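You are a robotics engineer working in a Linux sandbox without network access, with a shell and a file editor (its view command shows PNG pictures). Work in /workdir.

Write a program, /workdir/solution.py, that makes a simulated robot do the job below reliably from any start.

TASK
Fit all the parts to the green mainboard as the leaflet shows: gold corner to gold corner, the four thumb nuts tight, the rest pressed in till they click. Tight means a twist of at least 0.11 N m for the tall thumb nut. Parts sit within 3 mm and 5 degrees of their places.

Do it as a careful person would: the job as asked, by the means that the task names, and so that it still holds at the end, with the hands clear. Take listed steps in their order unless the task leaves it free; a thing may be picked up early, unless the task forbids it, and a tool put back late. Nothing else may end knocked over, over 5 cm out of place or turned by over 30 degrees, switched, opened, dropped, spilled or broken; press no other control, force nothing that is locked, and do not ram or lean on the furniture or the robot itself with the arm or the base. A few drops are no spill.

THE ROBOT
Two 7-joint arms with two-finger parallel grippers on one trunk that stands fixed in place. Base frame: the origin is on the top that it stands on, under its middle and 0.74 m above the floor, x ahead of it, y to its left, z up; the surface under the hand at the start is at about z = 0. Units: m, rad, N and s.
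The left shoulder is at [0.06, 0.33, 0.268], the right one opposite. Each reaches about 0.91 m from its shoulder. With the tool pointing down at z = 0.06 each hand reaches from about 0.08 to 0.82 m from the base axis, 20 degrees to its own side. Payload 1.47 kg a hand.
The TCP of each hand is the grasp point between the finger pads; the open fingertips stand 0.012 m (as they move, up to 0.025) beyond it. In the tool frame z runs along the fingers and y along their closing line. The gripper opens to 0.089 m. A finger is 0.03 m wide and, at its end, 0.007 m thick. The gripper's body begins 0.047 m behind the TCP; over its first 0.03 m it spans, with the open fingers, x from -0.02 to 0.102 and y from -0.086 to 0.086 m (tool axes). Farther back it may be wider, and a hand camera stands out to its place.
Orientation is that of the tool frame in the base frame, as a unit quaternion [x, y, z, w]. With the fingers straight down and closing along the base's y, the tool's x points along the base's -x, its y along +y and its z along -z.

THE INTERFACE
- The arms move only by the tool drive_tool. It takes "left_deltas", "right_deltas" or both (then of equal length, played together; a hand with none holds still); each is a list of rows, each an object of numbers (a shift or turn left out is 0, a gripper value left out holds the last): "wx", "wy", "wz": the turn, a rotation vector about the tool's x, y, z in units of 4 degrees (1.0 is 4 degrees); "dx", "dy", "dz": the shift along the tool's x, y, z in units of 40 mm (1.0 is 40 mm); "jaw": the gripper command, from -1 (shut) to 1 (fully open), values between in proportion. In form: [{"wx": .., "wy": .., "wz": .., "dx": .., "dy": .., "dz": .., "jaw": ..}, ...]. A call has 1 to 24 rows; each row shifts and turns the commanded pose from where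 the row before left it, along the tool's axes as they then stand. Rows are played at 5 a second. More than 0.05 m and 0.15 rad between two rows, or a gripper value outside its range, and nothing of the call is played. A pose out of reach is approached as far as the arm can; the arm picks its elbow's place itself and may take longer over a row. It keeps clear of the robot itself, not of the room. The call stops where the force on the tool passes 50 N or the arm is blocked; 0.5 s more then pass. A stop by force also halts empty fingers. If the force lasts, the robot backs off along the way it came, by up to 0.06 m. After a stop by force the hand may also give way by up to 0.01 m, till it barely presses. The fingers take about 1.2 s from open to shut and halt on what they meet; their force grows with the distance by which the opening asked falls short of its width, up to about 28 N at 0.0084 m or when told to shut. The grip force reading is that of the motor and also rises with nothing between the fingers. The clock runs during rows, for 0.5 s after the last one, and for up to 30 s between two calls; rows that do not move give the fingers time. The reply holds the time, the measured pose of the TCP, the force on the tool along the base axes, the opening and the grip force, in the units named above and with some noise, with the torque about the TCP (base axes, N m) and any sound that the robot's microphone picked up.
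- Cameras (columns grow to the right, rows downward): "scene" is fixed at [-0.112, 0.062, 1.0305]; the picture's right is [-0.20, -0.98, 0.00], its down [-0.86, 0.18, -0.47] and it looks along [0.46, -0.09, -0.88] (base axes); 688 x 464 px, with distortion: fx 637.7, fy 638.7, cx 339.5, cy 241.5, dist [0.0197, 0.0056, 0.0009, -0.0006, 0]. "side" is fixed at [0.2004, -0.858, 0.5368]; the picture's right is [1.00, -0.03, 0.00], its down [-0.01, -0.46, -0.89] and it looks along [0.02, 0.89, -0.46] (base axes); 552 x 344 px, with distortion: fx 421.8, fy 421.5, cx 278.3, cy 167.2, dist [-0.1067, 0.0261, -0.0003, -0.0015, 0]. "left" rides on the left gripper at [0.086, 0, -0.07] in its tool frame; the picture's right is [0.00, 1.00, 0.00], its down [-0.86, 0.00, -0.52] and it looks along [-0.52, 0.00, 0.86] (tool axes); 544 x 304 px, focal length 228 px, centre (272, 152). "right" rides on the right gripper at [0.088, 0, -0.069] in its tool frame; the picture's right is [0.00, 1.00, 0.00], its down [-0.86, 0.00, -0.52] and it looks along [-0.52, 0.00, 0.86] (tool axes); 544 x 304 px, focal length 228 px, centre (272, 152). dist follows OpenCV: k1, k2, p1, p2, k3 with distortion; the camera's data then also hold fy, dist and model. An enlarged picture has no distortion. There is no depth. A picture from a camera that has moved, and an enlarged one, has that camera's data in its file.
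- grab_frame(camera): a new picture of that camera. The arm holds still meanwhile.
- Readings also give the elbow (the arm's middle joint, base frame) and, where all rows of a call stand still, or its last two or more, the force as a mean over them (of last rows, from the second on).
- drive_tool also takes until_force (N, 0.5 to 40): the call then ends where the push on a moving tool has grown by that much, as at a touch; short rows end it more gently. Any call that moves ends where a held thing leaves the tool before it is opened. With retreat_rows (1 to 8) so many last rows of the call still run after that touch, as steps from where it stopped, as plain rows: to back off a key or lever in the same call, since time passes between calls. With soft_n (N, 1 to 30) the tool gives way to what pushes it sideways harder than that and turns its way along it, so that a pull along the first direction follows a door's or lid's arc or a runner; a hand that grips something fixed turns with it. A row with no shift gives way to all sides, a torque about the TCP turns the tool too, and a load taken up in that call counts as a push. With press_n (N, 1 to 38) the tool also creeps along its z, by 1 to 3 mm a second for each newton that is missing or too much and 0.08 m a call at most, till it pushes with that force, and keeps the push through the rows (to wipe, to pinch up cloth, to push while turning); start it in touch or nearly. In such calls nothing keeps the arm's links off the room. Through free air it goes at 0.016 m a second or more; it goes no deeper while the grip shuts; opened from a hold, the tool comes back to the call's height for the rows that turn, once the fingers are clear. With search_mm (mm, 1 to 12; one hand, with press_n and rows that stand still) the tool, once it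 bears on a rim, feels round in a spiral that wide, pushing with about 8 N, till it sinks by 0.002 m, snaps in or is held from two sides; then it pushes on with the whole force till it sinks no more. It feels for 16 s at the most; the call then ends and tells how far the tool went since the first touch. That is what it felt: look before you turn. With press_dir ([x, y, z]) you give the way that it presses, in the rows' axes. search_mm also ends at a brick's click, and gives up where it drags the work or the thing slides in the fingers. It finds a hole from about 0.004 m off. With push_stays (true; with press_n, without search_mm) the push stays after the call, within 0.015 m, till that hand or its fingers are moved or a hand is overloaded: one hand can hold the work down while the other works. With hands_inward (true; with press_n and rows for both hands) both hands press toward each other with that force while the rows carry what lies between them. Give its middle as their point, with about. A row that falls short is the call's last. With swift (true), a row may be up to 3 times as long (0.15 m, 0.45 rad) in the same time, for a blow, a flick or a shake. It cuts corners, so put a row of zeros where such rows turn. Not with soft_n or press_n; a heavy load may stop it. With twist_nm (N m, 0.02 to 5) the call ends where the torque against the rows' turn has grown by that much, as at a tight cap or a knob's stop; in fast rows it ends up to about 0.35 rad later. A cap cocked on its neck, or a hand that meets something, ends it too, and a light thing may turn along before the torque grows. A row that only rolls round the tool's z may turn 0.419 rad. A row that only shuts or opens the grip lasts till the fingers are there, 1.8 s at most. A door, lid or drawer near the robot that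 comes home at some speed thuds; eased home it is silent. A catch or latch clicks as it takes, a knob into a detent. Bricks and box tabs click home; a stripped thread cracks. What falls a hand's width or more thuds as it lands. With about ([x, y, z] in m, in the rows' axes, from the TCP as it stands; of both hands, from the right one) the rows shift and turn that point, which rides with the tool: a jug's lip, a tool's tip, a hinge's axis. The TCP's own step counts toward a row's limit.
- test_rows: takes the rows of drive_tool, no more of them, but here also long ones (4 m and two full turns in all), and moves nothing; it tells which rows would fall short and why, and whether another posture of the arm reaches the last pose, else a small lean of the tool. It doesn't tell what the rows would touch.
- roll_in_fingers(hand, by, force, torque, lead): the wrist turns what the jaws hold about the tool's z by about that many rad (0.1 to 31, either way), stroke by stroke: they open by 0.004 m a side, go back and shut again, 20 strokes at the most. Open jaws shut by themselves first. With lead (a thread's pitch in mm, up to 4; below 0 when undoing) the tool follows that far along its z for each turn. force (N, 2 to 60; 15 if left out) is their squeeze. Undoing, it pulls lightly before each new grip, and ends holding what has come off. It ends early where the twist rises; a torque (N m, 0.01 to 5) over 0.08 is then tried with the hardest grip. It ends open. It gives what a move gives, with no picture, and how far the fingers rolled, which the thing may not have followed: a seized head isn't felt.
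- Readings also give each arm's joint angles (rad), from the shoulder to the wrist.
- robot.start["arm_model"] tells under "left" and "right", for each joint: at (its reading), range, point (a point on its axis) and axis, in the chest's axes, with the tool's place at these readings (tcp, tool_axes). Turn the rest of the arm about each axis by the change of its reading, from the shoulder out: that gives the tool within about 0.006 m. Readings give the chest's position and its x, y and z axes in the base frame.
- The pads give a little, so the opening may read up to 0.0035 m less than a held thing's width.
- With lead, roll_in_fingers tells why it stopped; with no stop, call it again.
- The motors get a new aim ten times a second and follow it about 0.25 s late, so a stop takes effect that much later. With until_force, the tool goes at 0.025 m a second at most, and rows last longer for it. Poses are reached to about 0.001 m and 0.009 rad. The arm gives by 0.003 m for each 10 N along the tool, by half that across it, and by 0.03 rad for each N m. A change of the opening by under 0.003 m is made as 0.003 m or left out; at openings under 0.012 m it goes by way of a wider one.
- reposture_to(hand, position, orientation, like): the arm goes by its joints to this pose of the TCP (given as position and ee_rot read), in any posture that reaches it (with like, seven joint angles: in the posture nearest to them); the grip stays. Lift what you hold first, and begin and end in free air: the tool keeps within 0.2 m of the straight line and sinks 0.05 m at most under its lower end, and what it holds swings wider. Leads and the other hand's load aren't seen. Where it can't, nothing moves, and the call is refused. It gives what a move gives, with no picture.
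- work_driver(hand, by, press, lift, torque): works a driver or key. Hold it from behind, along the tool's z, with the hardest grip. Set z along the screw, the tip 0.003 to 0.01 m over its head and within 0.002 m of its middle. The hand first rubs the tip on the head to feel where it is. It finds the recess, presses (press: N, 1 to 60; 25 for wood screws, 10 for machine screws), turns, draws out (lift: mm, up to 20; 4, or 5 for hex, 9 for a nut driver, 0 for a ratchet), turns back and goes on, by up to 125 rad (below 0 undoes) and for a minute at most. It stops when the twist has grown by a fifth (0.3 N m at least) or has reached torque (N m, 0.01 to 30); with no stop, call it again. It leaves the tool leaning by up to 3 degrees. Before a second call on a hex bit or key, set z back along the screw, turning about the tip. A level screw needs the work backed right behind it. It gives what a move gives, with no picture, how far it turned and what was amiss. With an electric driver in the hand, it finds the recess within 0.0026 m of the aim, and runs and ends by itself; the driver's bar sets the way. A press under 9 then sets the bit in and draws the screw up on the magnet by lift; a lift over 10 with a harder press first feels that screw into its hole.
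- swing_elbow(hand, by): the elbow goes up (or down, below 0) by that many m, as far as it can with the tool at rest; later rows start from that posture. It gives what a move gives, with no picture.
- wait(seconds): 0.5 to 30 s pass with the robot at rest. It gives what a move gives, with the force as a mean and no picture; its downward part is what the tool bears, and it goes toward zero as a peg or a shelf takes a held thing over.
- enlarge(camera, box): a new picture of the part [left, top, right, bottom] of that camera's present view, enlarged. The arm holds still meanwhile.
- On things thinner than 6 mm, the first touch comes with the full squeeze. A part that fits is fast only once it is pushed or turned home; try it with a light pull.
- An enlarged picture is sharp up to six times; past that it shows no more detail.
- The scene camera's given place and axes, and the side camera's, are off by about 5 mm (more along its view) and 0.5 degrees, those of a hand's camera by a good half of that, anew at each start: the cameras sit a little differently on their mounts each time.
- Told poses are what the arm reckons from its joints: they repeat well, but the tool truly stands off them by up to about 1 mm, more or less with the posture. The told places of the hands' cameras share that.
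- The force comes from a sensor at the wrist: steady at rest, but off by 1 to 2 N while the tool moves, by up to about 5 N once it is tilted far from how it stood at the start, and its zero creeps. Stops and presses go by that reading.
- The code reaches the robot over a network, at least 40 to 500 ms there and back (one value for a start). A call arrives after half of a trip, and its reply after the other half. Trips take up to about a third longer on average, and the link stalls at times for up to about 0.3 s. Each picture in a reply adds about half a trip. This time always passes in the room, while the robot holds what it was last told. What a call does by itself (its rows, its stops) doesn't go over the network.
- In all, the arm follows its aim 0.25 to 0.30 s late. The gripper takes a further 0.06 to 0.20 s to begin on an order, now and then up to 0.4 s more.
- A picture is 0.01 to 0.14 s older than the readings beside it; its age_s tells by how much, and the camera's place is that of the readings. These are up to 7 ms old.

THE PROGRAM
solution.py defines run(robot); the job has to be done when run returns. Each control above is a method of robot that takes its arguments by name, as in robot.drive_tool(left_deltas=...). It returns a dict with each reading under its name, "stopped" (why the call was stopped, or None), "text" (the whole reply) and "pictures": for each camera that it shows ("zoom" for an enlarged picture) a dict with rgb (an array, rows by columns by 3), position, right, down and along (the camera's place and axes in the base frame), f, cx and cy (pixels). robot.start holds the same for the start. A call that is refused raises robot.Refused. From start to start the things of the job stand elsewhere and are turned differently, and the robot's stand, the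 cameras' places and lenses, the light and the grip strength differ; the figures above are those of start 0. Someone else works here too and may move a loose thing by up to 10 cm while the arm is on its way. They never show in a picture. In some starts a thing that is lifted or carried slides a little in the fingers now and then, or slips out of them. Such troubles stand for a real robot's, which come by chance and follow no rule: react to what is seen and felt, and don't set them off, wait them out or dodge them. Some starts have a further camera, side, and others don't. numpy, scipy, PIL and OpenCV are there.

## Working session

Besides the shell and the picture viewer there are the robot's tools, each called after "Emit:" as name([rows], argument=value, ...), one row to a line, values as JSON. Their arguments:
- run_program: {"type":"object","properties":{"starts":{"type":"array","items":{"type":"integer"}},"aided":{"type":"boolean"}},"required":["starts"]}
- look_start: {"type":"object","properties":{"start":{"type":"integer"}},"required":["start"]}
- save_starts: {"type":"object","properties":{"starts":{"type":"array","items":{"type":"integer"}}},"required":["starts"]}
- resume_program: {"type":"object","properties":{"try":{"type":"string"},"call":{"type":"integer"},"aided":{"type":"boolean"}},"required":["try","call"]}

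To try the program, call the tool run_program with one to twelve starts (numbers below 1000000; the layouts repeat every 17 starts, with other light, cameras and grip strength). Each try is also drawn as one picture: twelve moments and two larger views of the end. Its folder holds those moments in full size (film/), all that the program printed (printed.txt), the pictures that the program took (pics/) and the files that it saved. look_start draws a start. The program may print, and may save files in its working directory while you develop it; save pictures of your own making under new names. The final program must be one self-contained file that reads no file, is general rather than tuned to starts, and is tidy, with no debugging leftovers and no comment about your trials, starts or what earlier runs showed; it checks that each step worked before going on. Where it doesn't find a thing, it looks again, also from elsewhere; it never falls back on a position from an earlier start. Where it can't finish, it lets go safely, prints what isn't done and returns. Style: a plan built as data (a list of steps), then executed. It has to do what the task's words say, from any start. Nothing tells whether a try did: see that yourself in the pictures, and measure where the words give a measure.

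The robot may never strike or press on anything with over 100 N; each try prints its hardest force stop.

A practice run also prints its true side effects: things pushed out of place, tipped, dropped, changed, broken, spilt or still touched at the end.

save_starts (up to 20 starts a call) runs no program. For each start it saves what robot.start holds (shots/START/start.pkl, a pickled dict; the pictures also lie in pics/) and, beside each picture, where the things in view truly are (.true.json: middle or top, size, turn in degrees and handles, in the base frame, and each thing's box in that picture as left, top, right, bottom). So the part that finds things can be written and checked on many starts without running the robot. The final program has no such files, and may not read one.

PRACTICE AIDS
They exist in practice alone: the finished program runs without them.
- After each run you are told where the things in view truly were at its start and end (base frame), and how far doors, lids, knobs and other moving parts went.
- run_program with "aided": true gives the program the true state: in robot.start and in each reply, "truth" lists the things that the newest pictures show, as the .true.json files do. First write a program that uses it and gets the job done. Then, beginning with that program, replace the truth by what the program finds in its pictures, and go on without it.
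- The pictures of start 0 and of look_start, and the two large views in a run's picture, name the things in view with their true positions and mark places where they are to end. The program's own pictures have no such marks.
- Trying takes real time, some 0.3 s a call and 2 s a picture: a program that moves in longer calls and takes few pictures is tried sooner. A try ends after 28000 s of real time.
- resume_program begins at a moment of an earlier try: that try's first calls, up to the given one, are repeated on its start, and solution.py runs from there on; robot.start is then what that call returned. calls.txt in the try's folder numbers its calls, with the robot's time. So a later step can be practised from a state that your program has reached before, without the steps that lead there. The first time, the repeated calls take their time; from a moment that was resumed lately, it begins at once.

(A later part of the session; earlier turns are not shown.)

```bash
cd /workdir; cat dev/base0.py dev/kin0.py; cat truth.py geo.py views.py dims.py
```

```text
import numpy as np, cv2, time, pickle
from scipy.spatial.transform import Rotation as Rot
DOWN=np.diag([-1.,1,-1])
def Rz(a): return Rot.from_euler('z',a,degrees=True).as_matrix()
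def Ry(a): return Rot.from_euler('y',a,degrees=True).as_matrix()
def Rx(a): return Rot.from_euler('x',a,degrees=True).as_matrix()
class B:
    def __init__(s,robot): s.r=robot; s.last=robot.start
    def pose(s,h): return np.array(s.last[h+'_position']),Rot.from_quat(s.last[h+'_ee_rot']).as_matrix()
    def rows(s,p0,R0,p1,R1,step=0.04,ang=0.14):
        rv=Rot.from_matrix(R0.T@R1).as_rotvec()
        n=max(1,int(np.ceil(max(np.linalg.norm(p1-p0)/step,np.linalg.norm(rv)/ang))))
        out=[];R=R0
        for i in range(n):
            d=R.T@(p1-p0)/n/0.04; w=np.degrees(rv/n)/4
            out.append(dict(dx=d[0],dy=d[1],dz=d[2],wx=w[0],wy=w[1],wz=w[2]))
            R=R@Rot.from_rotvec(rv/n).as_matrix()
        return [{k:float(v) for k,v in r.items()} for r in out]
    def go(s,h,p,R=DOWN,step=0.04,**kw):
        p=np.array(p,float)
        p0,R0=s.pose(h); rows=s.rows(p0,R0,p,R,step)
        for i in range(0,len(rows),24):
            s.last=s.r.drive_tool(**{h+'_deltas':rows[i:i+24]},**kw)
            if s.last['stopped']: print('STOP',s.last['stopped']); break
        p1,R1=s.pose(h)
        print('go',h,p,'err',np.round((p1-p)*1000,1),np.round(Rot.from_matrix(R1@R.T).as_rotvec(degrees=True),2),'t',s.last['clock'],list(s.last.get('pictures',{})))
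        return s.last
def proj(c,P):
    d=np.asarray(P,float)-c['position']; z=d@c['along']
    return np.stack([c['cx']+c['f']*(d@c['right'])/z,c['cy']+c['f']*(d@c['down'])/z],-1)
CAMP=np.array([0.087,0,-0.07]); CAMR=np.array([[0,1,0],[-0.8566,0,-0.516],[-0.516,0,0.8566]])
def camof(p,R): return dict(position=p+R@CAMP,right=R@CAMR[0],down=R@CAMR[1],along=R@CAMR[2],f=228.1,cx=272,cy=152)
def zoom(b,h,P,size,tag=''):
    c=camof(*b.pose(h)); u=proj(c,P); z=(np.array(P)-c['position'])@c['along']
    w=max(90,size/z*228); w=min(w,544); hh=w*304/544
    l=np.clip(u[0]-w/2,0,544-w); t=np.clip(u[1]-hh/2,0,304-hh)
    r=b.r.enlarge(camera=h,box=[float(l),float(t),float(l+w),float(t+hh)])
    save(r,tag); return r
def save(r,tag):
    for k,p in r['pictures'].items():
        pickle.dump(dict(p,truth=r.get('truth')),open(f'{tag}.pkl','wb'))
def view(b,h,P,yaw,off,height,size,tag,tilt=0):
    R=Rz(yaw)@Ry(tilt)@DOWN
    c=np.array(P,float)+Rz(yaw)@np.array([-off,0,height])
    b.go(h,c-R@CAMP,R); b.last=b.r.wait(seconds=0.5)
    return zoom(b,h,P,size,tag)
SIGN={'left':np.array([-1.,1,-1,-1,-1,1,-1]),'right':np.array([1.,1,1,-1,1,1,1])}
ZERO=np.array([0,0,0,np.pi,0,0,0])
SH={'left':np.array([0.06,0.33,0.268]),'right':np.array([0.06,-0.33,0.268])}
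LO=np.array([-3.054,-2.024,-3.054,-0.052,-3.054,-1.658,-3.054]);HI=np.array([3.054,2.059,3.054,3.159,3.054,3.106,3.054])
DH=[(0,0,0),(0,-1,0),(0,1,0.293),(0.0525,1,0),(0.0775,1,0.3425),(0,1,0),(0.076,-1,0.2468)]
def fk(h,q):
    c=np.asarray(q)*SIGN[h]+ZERO; T=np.eye(4);T[:3,3]=SH[h];out=[]
    for i,(a,sa,d) in enumerate(DH):
        ca=1-abs(sa); co,s=np.cos(c[...,i]),np.sin(c[...,i]); M=np.zeros(co.shape+(4,4))
        M[...,0,0]=co;M[...,0,1]=-s;M[...,0,3]=a;M[...,1,0]=s*ca;M[...,1,1]=co*ca;M[...,1,2]=-sa;M[...,1,3]=-sa*d
        M[...,2,0]=s*sa;M[...,2,1]=co*sa;M[...,2,2]=ca;M[...,2,3]=ca*d;M[...,3,3]=1
        T=T@M;out.append(T)
    return np.stack(out,-3)
def dot(a,b): return (a*b).sum(-1)
def ik(h,p,R,n=240,margin=0.05):
    c7=np.linspace(-3.054+margin,3.054-margin,n); s,c=np.sin(c7)[:,None],np.cos(c7)[:,None]
    x6=c*R[:,0]-s*R[:,1]; z6=-s*R[:,0]-c*R[:,1]
    v=p-0.2468*R[:,2]-0.076*x6-SH[h]; D2=dot(v,v)
    L1,L2=np.hypot(0.293,0.0525),np.hypot(0.0775,0.3425)
    with np.errstate(invalid='ignore'):
        c4=np.arctan2(0.0525*0.3425+0.293*0.0775,0.0525*0.0775-0.293*0.3425)-np.arccos((D2-L1**2-L2**2)/(2*L1*L2))
        s4,k4=np.sin(c4)[:,None],np.cos(c4)[:,None]
        al=0.0775+0.0525*k4+0.293*s4; be=0.3425+0.0525*s4-0.293*k4
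        u1=v-dot(v,z6)[:,None]*z6; m=np.linalg.norm(u1,axis=1,keepdims=True); u1=u1/m; u2=np.cross(z6,u1)
        a=be/m; b=np.sqrt(1-a*a); out=[]
        for sb in (1,-1):
            z5=a*u1+sb*b*u2; x4=(v-be*z5)/al; z4=np.cross(z5,x4)
            x3=k4*x4+s4*z5; z3=s4*x4-k4*z5; y3=np.cross(z3,x3)
            c5=np.arctan2(dot(z6,x4),-dot(z6,z4)); x5=np.cos(c5)[:,None]*x4+np.sin(c5)[:,None]*z4
            c6=np.arctan2(dot(x6,z5),dot(x6,x5))
            for g in (1,-1):
                out.append(np.stack([np.arctan2(g*z3[:,1],g*z3[:,0]),g*np.arccos(z3[:,2]),np.arctan2(g*y3[:,2],-g*x3[:,2]),c4,c5,c6,c7],1))
        q=(np.vstack(out)-ZERO)*SIGN[h]
        return q[((q>LO+margin)&(q<HI-margin)).all(1)]
def best(h,p,R,q0=None):
    q=ik(h,np.array(p,float),R)
    if not len(q): return None
    T=fk(h,q); cost=-5*T[:,3,2,3]+0.3*q[:,2]**2+0.05*q[:,4]**2+0.02*q[:,6]**2
    if q0 is not None: cost+=0.03*((q-q0)**2).sum(1)
    return q[np.argmin(cost)]
def repo(b,h,p,R):
    q=best(h,p,R,np.array(b.last[h+'_joint angles'])); t=b.last['clock']; t0=time.time()
    if q is None: print('no ik',h,p); return False
    try: b.last=b.r.reposture_to(hand=h,position=[float(x) for x in p],orientation=[float(x) for x in Rot.from_matrix(R).as_quat()],like=[float(x) for x in q])
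    except b.r.Refused as e: print('REFUSED',h,np.round(p,3),q.round(2),e); return False
    p1,R1=b.pose(h)
    if b.last['stopped']: print('repo',h,np.round(p,3),'err',np.round((p1-p)*1000,1),np.round(Rot.from_matrix(R1@R.T).as_rotvec(degrees=True),2),'q',q.round(2),'dq',(b.last[h+'_joint angles']-q).round(2),'dt %.1f real %.1f'%(b.last['clock']-t,time.time()-t0),b.last['stopped'])
    return True
def shot(b,h,P,size,tag):
    c=camof(*b.pose(h)); u=proj(c,P); z=(np.array(P)-c['position'])@c['along']
    w=max(90,size/z*228); w=min(w,544); hh=w*304/544
    l=np.clip(u[0]-w/2,0,544-w); t=np.clip(u[1]-hh/2,0,304-hh)
    r=b.r.enlarge(camera=h,box=[float(l),float(t),float(l+w),float(t+hh)])
    p=r['pictures']['zoom']; p['tool']=b.pose(h); p['hand']=h; p['q']=b.last[h+'_joint angles']; p['w']=b.last[h+'_grip_width']; save(r,tag)
def camat(b,h,P,yaw,off,height,tilt=0):
    R=Rz(yaw)@Ry(tilt)@DOWN
    c=np.array(P,float)+Rz(yaw)@np.array([-off,0,height])
    ok=repo(b,h,c-R@CAMP,R)
    b.last=b.r.wait(seconds=0.7)
    return ok
import json,glob,sys
def things(i):
    out=[]
    for f in sorted(glob.glob(f'shots/{i}/pics/*.true.json')):
        for t in json.load(open(f))['things']:
            if not any(o['name']==t['name'] and o['centre']==t['centre'] for o in out): out.append(t)
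    return out
if __name__=='__main__':
    names={}
    for i in range(17):
        for t in things(i): names.setdefault(t['name'],[]).append((i,t))
    for n,l in names.items():
        print(n,l[0][1]['size'], set(k for _,t in l for k in t))
        if n=='red memory stick': l=l[::4]
        for i,t in l: print('  ',i,t['centre'],t['yaw'],t['tilt'],t['foot_top_z'])
import numpy as np, cv2, pickle
from truth import things
def project(c,P):
    P=np.asarray(P,float); d=P-c['position']; z=d@c['along']
    x=(d@c['right'])/z; y=(d@c['down'])/z
    if 'dist' in c:
        k1,k2,p1,p2,k3=c['dist']; r2=x*x+y*y; g=1+k1*r2+k2*r2*r2+k3*r2**3
        x,y=x*g+2*p1*x*y+p2*(r2+2*x*x),y*g+p1*(r2+2*y*y)+2*p2*x*y
    return np.stack([c['cx']+c['f']*x,c['cy']+c.get('fy',c['f'])*y],-1)
def start(i): return pickle.load(open(f'/workdir/shots/{i}/start.pkl','rb'))
def off(i):
    t=[t for t in things(i) if t['name']=='red memory stick']; c=min((x['centre'] for x in t),key=lambda c:c[1])
    return np.array([round((c[0]-0.272)*20)/20,round((c[1]-0.222)*20)/20,0])
def ortho(c,x0,x1,y0,y1,z,res):
    xs=np.arange(x1,x0,-res); ys=np.arange(y1,y0,-res)
    X,Y=np.meshgrid(xs,ys,indexing='ij')
    u=project(c,np.stack([X,Y,X*0+z],-1)).astype(np.float32)
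    return cv2.remap(c['rgb'][:,:,::-1].copy(),u[...,0],u[...,1],cv2.INTER_LINEAR)
from ba import *
from mont import mont
import ba
W=np.array([[0,1,0],[-1,0,0],[0,0,1.]]) # model->base
def org(st): return off(st)+[0.32,0.06,0]
MM=pickle.load(open('/workdir/mounts.pkl','rb'))
def load(st,h,pat):
    """cameras in the model frame, mm"""
    out=[]
    x14,f14=pickle.load(open('/workdir/cal14.pkl','rb'))
    for f in sorted(sum([glob.glob(f'runs/007_start{st}/{h}_{p}.pkl') for p in pat.split(',')],[])):
        c=pickle.load(open(f,'rb'))
        if (st,h)==(14,'right'):
            c=corr(c,x14[:6]); c['position']=c['position']+x14[7:].reshape(-1,3)[f14.index(f)]
        else: c=corr(c,MM[st,h][0])
        c['position']=W.T@(c['position']-org(st))*1000
        for k in ('right','down','along'): c[k]=W.T@c[k]
        c['name']=os.path.basename(f)[:-4]; out.append(c)
    return out
def orth(c,x0,x1,y0,y1,z,res):
    Y,X=np.meshgrid(np.arange(y1,y0,-res),np.arange(x0,x1,res),indexing='ij')
    u=project(c,np.stack([X,Y,X*0+z],-1)).astype(np.float32)
    return cv2.remap(c['rgb'][:,:,::-1].copy(),u[...,0],u[...,1],cv2.INTER_CUBIC)
def grid(im,x0,y1,res,step=10,lab=2):
    im=np.ascontiguousarray(im); H,Wd=im.shape[:2]
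    for v in np.arange(-600,600,step):
        k=int(round((v-x0)/res)); 
        if 0<=k<Wd:
            im[::6,k]=(255,255,0)
            if v%(step*lab)==0: cv2.putText(im,str(v),(k+1,10),0,0.35,(0,255,255),1)
        k=int(round((y1-v)/res))
        if 0<=k<H:
            im[k,::6]=(255,255,0)
            if v%(step*lab)==0: cv2.putText(im,str(v),(1,k-2),0,0.35,(0,255,255),1)
    return im
def mosaic(cs,x0,x1,y0,y1,z,res):
    ims=np.stack([orth(c,x0,x1,y0,y1,z,res) for c in cs]).astype(np.float32); ims[ims.sum(-1)==0]=np.nan
    import warnings; warnings.simplefilter('ignore')
    return np.nan_to_num(np.nanmedian(ims,0)).astype(np.uint8)
def crop(cs,P,half,pick=0):
    out=[]
    for c in cs:
        u=project(c,P); z=(np.array(P)-c['position'])@c['along']; r=half*c['f']/z
        m=min(u[0],544-u[0],u[1],304-u[1])/r
        d=np.array(P)-c['position']; out.append((-np.hypot(*d[:2])/abs(d[2])-10*min(m,0.55),c,u,r))
    out.sort(key=lambda x:x[0]); _,c,u,r=out[pick]; s=170/r
    M=np.array([[-s,0,170+s*u[0]],[0,-s,130+s*u[1]]])
    im=cv2.warpAffine(c['rgb'][:,:,::-1].copy(),M,(340,260),flags=cv2.INTER_CUBIC); im=(255*(im/255)**0.7).astype(np.uint8)
    cv2.putText(im,c['name'],(2,12),0,0.4,(0,255,255)); return im
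import views as V
from mont import mont
for f in ('00_head','10_geometry','30_vision'): exec(open(f'/workdir/src/{f}.py').read())
np.set_printoptions(precision=2,suppress=True,linewidth=200)
def mk(c,half=0.5):
    v=View(c['rgb'],pose(np.stack([c['right'],c['down'],c['along']],1),c['position']),c['f'],c['cx']-HALF,c['cy']-HALF); v.name=c['name']; return v
HALF=0.0
def vs(st,h,pat): return [mk(c) for c in V.load(st,h,pat)]
def fit_dims(build,P,obs,step=1.5,reaches=(1.5,1,0.7,0.5,0.4,0.3),fixed=(),sig=1.5,quiet=False):
    """obs: list of [views,T,free]"""
    names=[n for n in P if n not in fixed]; P=dict(P); P0=dict(P)
    for reach in reaches:
        sh=Shape(build(**P),step)
        ms=[(i,Matches(v,sh,o[1],reach)) for i,o in enumerate(obs) for v in o[0]]; ms=[(i,m) for i,m in ms if len(m.offset)>3]
        def un(x):
            Q=dict(P); Q.update(zip(names,x[:len(names)])); d=x[len(names):].reshape(-1,6)*[1,1,1,.02,.02,.02]
            return Q,[o[1]@step_pose(d[i]*o[2]) for i,o in enumerate(obs)]
        def f(x):
            Q,Ts=un(x); b=np.array([s[:6] for s in build(**Q)]).reshape(-1,3,2); mid=b.mean(2); half=(b[...,1]-b[...,0])/2
            r=[]
            for i,m in ms:
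                e=m.misses(apply(Ts[i],mid[m.solid]+half[m.solid]*m.place)); c=0.4*reach
                r.append(np.sqrt(m.weight*m.quality)*np.sign(e)*np.sqrt(np.log1p((e/c)**2)))
            return np.concatenate(r+[(x[:len(names)]-[P0[n] for n in names])/sig,x[len(names):]/5])
        s=least_squares(f,np.r_[[P[n] for n in names],np.zeros(6*len(obs))],max_nfev=12); P,Ts=un(s.x)
        for o,T in zip(obs,Ts): o[1]=T
    sc=sum(m.agreement() for _,m in ms)/sum(m.weight.sum() for _,m in ms)
    sd=np.sqrt(np.diag(np.linalg.inv(s.jac.T@s.jac)))
    if not quiet: print('score %.2f'%sc,' '.join(f'{n}={P[n]:.2f}'+('?' if sd[i]>0.3 else '') for i,n in enumerate(names)))
    return P,sc
def overlay(v,items,zoom=None):
    im=(255*(v.rgb[:,:,::-1]/255)**0.75).astype(np.uint8); im=np.ascontiguousarray(im)
    for sh,T in items:
        k,u,t,w=sh.outline(apply(inverse(T),v.eye))
        for p in v.project(apply(T,sh.mid[k]+sh.half[k]*u)):
            if np.abs(p).max()<2000: cv2.circle(im,(int(p[0]*16),int(p[1]*16)),10,(0,0,255),-1,cv2.LINE_AA,4)
    return im
```

```bash
cd /workdir; cat d_board.py d_parts.py; cat mont.py; ls runs/007_start14 runs/007_start3 runs/007_start13 runs/007_start11 runs/007_start1 runs/007_start10 | tr '\n' ' '
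```

```text
from dims import *
vv=vs(14,'right','q*'); I=np.eye(4)
def sock(x,y,l,w,wall,z): return frame(x,y,l,w,wall,28,z,'a')
for n,(x,y,l,w,wall) in dict(white=(-109.7,99.3,15.5,8.5,1.5),orange=(-109.7,61,21.5,8,1.5),yellow=(-4.5,99.3,18,10.5,1.5),purple=(41.3,101.5,18.5,10,1.5),net=(65.3,69,41.5,8,1.5),gfx=(28,31.5,90,8,1.5),blue=(-60.2,70.7,44.5,34.5,1.5),narrow=(21.7,-93.2,62.5,16.5,1.5),m4=(-114.3,-33.3,7.5,140,1.2),m3=(-90.3,-33.3,7.5,140,1.2),m2=(-66.3,-33.3,7.5,140,1.2),m1=(-42.3,-33.3,7.5,140,1.2)).items():
    best=max((fit_dims(sock,dict(x=x,y=y,l=l,w=w,wall=wall,z=z),[[vv,I,0]],reaches=(1,0.5,0.3),quiet=True) for z in (32,34,36,38)),key=lambda r:r[1])
    print(n,end=' '); fit_dims(sock,best[0],[[vv,I,0]],reaches=(0.4,0.3))
def studs(x,y,a,b,d0,z0,d1,z1): return [s for i in (-1,1) for j in (-1,1) for s in (rod(x+i*a,y+j*b,d0,28,z0,'a'),rod(x+i*a,y+j*b,d1,z0,z1,'b'))]
best=max((fit_dims(studs,dict(x=21.6,y=-35,a=34.2,b=29.6,d0=8,z0=z0,d1=5.5,z1=z1),[[vv,I,0]],reaches=(1,0.5,0.3),quiet=True) for z0 in (36,38,40) for z1 in (47,50,53,56)),key=lambda r:r[1]); fit_dims(studs,best[0],[[vv,I,0]],reaches=(0.4,0.3))
def cpu(x,y,o,leg,wall,z,p,zp): return [block(x,y,p,p,28,zp,'g')]+[s for i in (-1,1) for j in (-1,1) for s in (block(x+i*(o-leg/2),y+j*(o-wall/2),leg,wall,28,z,'a'),block(x+i*(o-wall/2),y+j*(o-leg/2),wall,leg,28,z,'a'))]
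best=max((fit_dims(cpu,dict(x=21.6,y=-35.3,o=22.7,leg=11,wall=2,z=z,p=31,zp=zp),[[vv,I,0]],reaches=(1,0.5,0.3),quiet=True) for z in (34,36,38) for zp in (31,33)),key=lambda r:r[1]); fit_dims(cpu,best[0],[[vv,I,0]],reaches=(0.4,0.3))
from dims import *
import sys
I=np.eye(4)
def M(st,p): return V.W.T@(np.array(p)-V.org(st))*1000
def multi(build,P,obs,alts,reach=(2,1.2,0.7,0.4),**kw):
    res=[]
    for a in alts:
        o=[[x[0],x[1].copy(),x[2]] for x in obs]; Q=dict(P); 
        for k,v in a.items():
            if k=='T': o[0][1]=o[0][1]@v
            else: Q[k]=v
        Q,sc=fit_dims(build,Q,o,reaches=reach,quiet=True,**kw); res.append((sc,Q,o))
    sc,Q,o=max(res,key=lambda r:r[0]); Q,_=fit_dims(build,Q,o,reaches=(0.5,0.3),**kw)
    for x in o: print('    pose',x[1][:3,3],np.degrees(rotvec(x[1][:3,:3])))
    return Q,o
def fins(n,l,w,t,z0,z1,c): return [block(x,0,t,w,z0,z1,c) for x in np.linspace(-(l-t)/2,(l-t)/2,n)]
def copper(L,Wd,zb,l,w,t,h,d): return [block(0,0,L,Wd,0,zb,'a')]+fins(15,l,w,t,zb,h,'a')+[rod(i*34,j*29,d,zb-0.05,zb+0.05,'k') for i in (-1,1) for j in (-1,1)]
def narrow(l,w,zb,t,h): return [block(0,0,l,w,0,zb,'a')]+fins(16,l,w,t,zb,h,'a')
def blue(l,w,zb,t,h): return [block(0,0,l,w,0,zb,'a')]+fins(11,l,w,t,zb,h,'a')
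def module(pl,pw,ph,l,w,h): return [block(0,0,pl,pw,0,ph,'k'),block(0,0,l,w,ph,h,'a')]
def body(l,w,h): return [block(0,0,l,w,8,h,'a')]
def nut(df,hf,ds,z1,dh,h): return [rod(0,0,df,0,hf,'a'),rod(0,0,ds,hf,z1,'a'),rod(0,0,dh,z1,h,'a')]
def cpu(a,t,b,h): return [block(0,0,a,a,0,t,'g'),block(0,0,b,b,t,h,'a')]
def stick(l,w,z0,h,y0,y1,zw): return [block(0,0,w,l,z0,h,'r'),box(-w/2-.05,w/2+.05,y0,y1,zw,h+.05,'w')]
def net(pl,ph,x0,x1,zt,s0,s1,sz0,sz1,st,c0,c1,ct,p0,pt,pz0,pz1,pz2,pz3,b0,b1,bz0,bz1,bx):
    return [block(0,0,pl,1.6,0,ph,'g'),box(x0,x1,-.8,.8,ph,zt,'g'),box(s0,s1,-st,st,sz0,sz1,'m'),box(c0,c1,-ct,ct,16.5,29.5,'k'),box(c0,c1,-ct,ct,34,47,'k'),box(p0,x1,-pt,pt,pz0,pz1,'m'),box(p0,x1,-pt,pt,pz2,pz3,'m'),box(x1,x1+1,b0,b1,bz0,bz1,'m'),box(x1,bx,b0,b1,bz1-1,bz1,'m')]
def gfx(pl,ph,x0,x1,zt,s0,s1,sz0,sz1,sa,sb,c0,c1,cz0,cz1,ca,cb,p0,pa,pb,pz0,pz1,pz2,pz3,b0,b1,bz0,bz1,bx):
    return [block(0,0,pl,1.6,0,ph,'g'),box(x0,x1,-.8,.8,ph,zt,'k'),box(s0,s1,sa,sb,sz0,sz1,'k'),box(c0,c1,ca,cb,cz0,cz1,'b'),box(p0,x1,pa,pb,pz0,pz1,'m'),box(p0,x1,pa,pb,pz2,pz3,'m'),box(x1,x1+1,b0,b1,bz0,bz1,'m'),box(x1,bx,b0,b1,bz1-1,bz1,'m')]
def lying(st,c,yaw,centre,up=1,tilt=0): # local y up
    R=rotation(Z,yaw)@rotation(Y,tilt)@rotation(X,90*up); return pose(R,M(st,c)-R@np.array(centre))
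ims=[]
def show(b,Q,o,idx):
    for i,j in idx: ims.append(overlay(o[i][0][j],[(Shape(b(**Q),1.5),o[i][1])]))
if __name__=='__main__' and sys.argv[1]=='a':
    print('copper'); Q,o=multi(copper,dict(L=84,Wd=76,zb=4,l=50,w=74,t=1.3,h=29,d=6.5),[[vs(11,'right','cu*'),shift(197,-56,13),1]],[{}],step=2.5); show(copper,Q,o,[(0,0)])
    print('narrow'); Q,o=multi(narrow,dict(l=58,w=12,zb=3.5,t=1.5,h=22),[[vs(13,'right','narrow*'),shift(193.5,25,10),1]],[{}]); show(narrow,Q,o,[(0,0)])
    print('blue'); Q,o=multi(blue,dict(l=40,w=30,zb=3.5,t=1.5,h=19),[[vs(13,'right','blue*'),shift(289.5,28,10)@turn(Z,76),1]],[{}]); show(blue,Q,o,[(0,0)])
    print('sec'); Q,o=multi(module,dict(pl=13,pw=4.4,ph=7,l=19,w=10,h=31),[[vs(1,'right','sec*'),lying(1,[0.44,-0.07,0.015],0,[0,0,15.5]),1]],[dict(T=shift(0,0,15.5)@turn(Y,a)@shift(0,0,-15.5)) for a in (76,-76,104,-104)]); show(module,Q,o,[(0,0)])
    print('boot'); Q,o=multi(body,dict(l=26,w=9,h=39),[[vs(13,'right','boot*'),shift(173.5,85,11),np.array([1,1,0,1,1,1])]],[{}])
    print('key'); Q,o=multi(body,dict(l=17,w=9,h=39),[[vs(1,'right','key*'),shift(258,85,11),np.array([1,1,0,1,1,1])]],[dict(h=h) for h in (36,40,44,48)]); show(body,Q,o,[(0,0)])
    print('nut'); Q,o=multi(nut,dict(df=10.5,hf=2,ds=9,z1=27,dh=19.5,h=42),[[vs(11,'right','nut*'),lying(11,[0.298,-0.156,0.02],0,[0,0,21]),1],[vs(10,'right','nutup*'),pose(None,M(10,[0.285,-0.306,0.010])),1]],[dict(T=shift(0,0,21)@turn(Y,a)@shift(0,0,-21)) for a in (65,155,-25,-115)]); show(nut,Q,o,[(0,0)])
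    print('cpu'); Q,o=multi(cpu,dict(a=38,t=1.5,b=33,h=5),[[vs(3,'left','cpu*'),shift(-289,-80,22),1]],[{}]); show(cpu,Q,o,[(0,0)])
    print('stick'); Q,o=multi(stick,dict(l=130,w=7,z0=6,h=32,y0=43,y1=58,zw=18),[[vs(3,'left','ram*'),shift(x,-48,12),np.array([1,1,0,1,1,1])] for x in (-162,-190,-218,-246)],[dict(zw=z,y0=y,y1=y+15) for z in (17,21) for y in (41,45)],step=3); show(stick,Q,o,[(0,1),(0,8)])
    mont(ims,3,scale=0.84)
if __name__=='__main__' and sys.argv[1]=='b':
    P=dict(pl=35,ph=8,x0=-32,x1=47,zt=52,s0=-24,s1=8,sz0=15,sz1=50,st=5,c0=11,c1=22,ct=3,p0=26,pt=5.5,pz0=14,pz1=30,pz2=33,pz3=49,b0=-3,b1=15,bz0=9,bz1=60,bx=53)
    Q,o=multi(net,P,[[vs(1,'left','net*'),lying(1,[0.435,0.412,0.015],202,[8,0,30]),1],[vs(3,'left','net*'),shift(-234,95,12),1]],[dict(b0=b,b1=c) for b in (-5,-2) for c in (12,15)],reach=(3,2,1.2,0.7,0.4),step=2.5); show(net,Q,o,[(0,0),(0,1),(1,0),(1,1),(1,2)])
    P=dict(pl=85,ph=8,x0=-59,x1=87,zt=61,s0=-57,s1=58,sz0=9,sz1=60,sa=-7,sb=7,c0=-46,c1=47,cz0=53,cz1=62,ca=-7.5,cb=7.5,p0=72,pa=-5,pb=5,pz0=15,pz1=31,pz2=37,pz3=54,b0=-3,b1=15,bz0=9,bz1=70,bx=93)
    Q,o=multi(gfx,P,[[vs(11,'left','gfx*'),lying(11,[0.453,0.413,0.017],223,[13.5,0,35],tilt=-5),1],[vs(3,'left','gfx*,net*'),shift(-244,48,12),1]],[dict(b0=b,b1=c) for b in (-5,-2) for c in (12,15)],reach=(3,2,1.2,0.7,0.4),step=2.5); show(gfx,Q,o,[(0,0),(0,3),(1,0),(1,3)])
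    mont(ims,3,scale=0.84)
import sys,cv2,numpy as np,pickle,os
def load(f):
    if f.endswith('.pkl'): im=pickle.load(open(f,'rb'))['rgb'][:,:,::-1].copy()
    else: im=cv2.imread(f)
    return im
def mont(fs,cols=2,out='/workdir/v/a.png',scale=1,label=True):
    ims=[]
    for f in fs:
        im=load(f) if isinstance(f,str) else f
        if scale!=1: im=cv2.resize(im,None,fx=scale,fy=scale,interpolation=cv2.INTER_AREA if scale<1 else cv2.INTER_CUBIC)
        im=np.ascontiguousarray(im)
        if isinstance(f,str) and label: cv2.putText(im,os.path.basename(f)[:-4],(3,13),0,0.45,(0,255,255),1)
        ims.append(im)
    H=max(i.shape[0] for i in ims);W=max(i.shape[1] for i in ims)
    rows=(len(ims)+cols-1)//cols
    o=np.zeros((H*rows,W*cols,3),np.uint8)
    for k,i in enumerate(ims): o[k//cols*H:k//cols*H+i.shape[0],k%cols*W:k%cols*W+i.shape[1]]=i
    cv2.imwrite(out,o)
if __name__=='__main__':
    mont(sys.argv[3:],int(sys.argv[1]),scale=float(sys.argv[2]))
runs/007_start1: calls.txt film film.png left_board0.pkl left_board180.pkl left_board180_-20.pkl left_board180_20.pkl left_board270.pkl left_board90.pkl left_board90_20.pkl left_net_0.pkl left_net_180.pkl left_net_270.pkl left_net_90.pkl pics printed.txt right_board0.pkl right_board180.pkl right_board180_-20.pkl right_board180_20.pkl right_board270.pkl right_board90.pkl right_board90_20.pkl right_hold_0.pkl right_hold_180.pkl right_hold_270.pkl right_hold_90.pkl right_key_0.pkl right_key_180.pkl right_key_270.pkl right_key_90.pkl right_mods_0.pkl right_mods_180.pkl right_mods_270.pkl right_mods_90.pkl right_nut_180.pkl right_nut_270.pkl right_nut_90.pkl right_sec_0.pkl right_sec_180.pkl right_sec_270.pkl right_sec_90.pkl solution.py  runs/007_start10: calls.txt film film.png left_board0.pkl left_board180.pkl left_board180_-20.pkl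 left_board180_20.pkl left_board270.pkl left_board90.pkl left_board90_20.pkl left_net_0.pkl left_net_270.pkl left_net_90.pkl pics printed.txt right_beep_0.pkl right_beep_180.pkl right_beep_90.pkl right_board0.pkl right_board180.pkl right_board180_-20.pkl right_board180_20.pkl right_board270.pkl right_board90.pkl right_board90_20.pkl right_nutup_0.pkl right_nutup_180.pkl right_nutup_90.pkl solution.py  runs/007_start11: calls.txt film film.png left_board0.pkl left_board180.pkl left_board180_-20.pkl left_board180_20.pkl left_board270.pkl left_board90.pkl left_board90_20.pkl left_gfx_0.pkl left_gfx_180.pkl left_gfx_270.pkl left_gfx_90.pkl left_hold_0.pkl left_hold_180.pkl left_hold_270.pkl left_hold_90.pkl left_net_0.pkl left_net_180.pkl left_net_270.pkl left_net_90.pkl pics printed.txt right_board0.pkl right_board180.pkl right_board180_-20.pkl right_board180_20.pkl right_board270.pkl right_board90.pkl right_board90_20.pkl right_cu_0.pkl right_cu_180.pkl right_cu_270.pkl right_cu_90.pkl right_nut_0.pkl right_nut_180.pkl right_nut_270.pkl right_nut_90.pkl solution.py  runs/007_start13: calls.txt film film.png left_board0.pkl left_board180.pkl left_board180_-20.pkl left_board180_20.pkl left_board270.pkl left_board90.pkl left_board90_20.pkl left_gfx_0.pkl left_gfx_180.pkl left_gfx_270.pkl left_gfx_90.pkl left_hold_0.pkl left_hold_180.pkl left_hold_270.pkl left_hold_90.pkl pics printed.txt right_blue_0.pkl right_blue_180.pkl right_blue_270.pkl right_blue_90.pkl right_board0.pkl right_board180.pkl right_board180_-20.pkl right_board180_20.pkl right_board270.pkl right_board90.pkl right_board90_20.pkl right_boot_0.pkl right_boot_180.pkl right_boot_270.pkl right_boot_90.pkl right_narrow_0.pkl right_narrow_180.pkl right_narrow_270.pkl right_narrow_90.pkl right_pins_0.pkl right_pins_180.pkl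 right_pins_270.pkl right_pins_90.pkl right_rails_0.pkl right_rails_180.pkl right_rails_270.pkl right_rails_90.pkl solution.py  runs/007_start14: calls.txt film film.png pics printed.txt right_board0.pkl right_board180.pkl right_board180_-20.pkl right_board180_20.pkl right_board270.pkl right_board90.pkl right_board90_20.pkl right_q0_0_0.pkl right_q0_0_1.pkl right_q0_180_0.pkl right_q0_180_1.pkl right_q0_270_0.pkl right_q0_270_1.pkl right_q0_90_0.pkl right_q0_90_1.pkl right_q1_0_0.pkl right_q1_0_1.pkl right_q1_180_0.pkl right_q1_180_1.pkl right_q1_270_0.pkl right_q1_270_1.pkl right_q1_90_0.pkl right_q1_90_1.pkl right_q2_0_0.pkl right_q2_0_1.pkl right_q2_180_0.pkl right_q2_180_1.pkl right_q2_270_0.pkl right_q2_270_1.pkl right_q2_90_0.pkl right_q2_90_1.pkl right_q3_0_0.pkl right_q3_0_1.pkl right_q3_180_0.pkl right_q3_180_1.pkl right_q3_270_0.pkl right_q3_270_1.pkl right_q3_90_0.pkl right_q3_90_1.pkl solution.py  runs/007_start3: calls.txt film film.png left_board0.pkl left_board180.pkl left_board180_-20.pkl left_board180_20.pkl left_board270.pkl left_board90.pkl left_board90_20.pkl left_cpu_0.pkl left_cpu_180.pkl left_cpu_270.pkl left_cpu_90.pkl left_gfx_0.pkl left_gfx_180.pkl left_gfx_270.pkl left_gfx_90.pkl left_net_0.pkl left_net_180.pkl left_net_270.pkl left_net_90.pkl left_ramA_0.pkl left_ramA_180.pkl left_ramA_270.pkl left_ramA_90.pkl left_ramB_0.pkl left_ramB_180.pkl left_ramB_270.pkl left_ramB_90.pkl left_ram_0.pkl left_ram_180.pkl left_ram_270.pkl left_ram_90.pkl pics printed.txt solution.py 
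```

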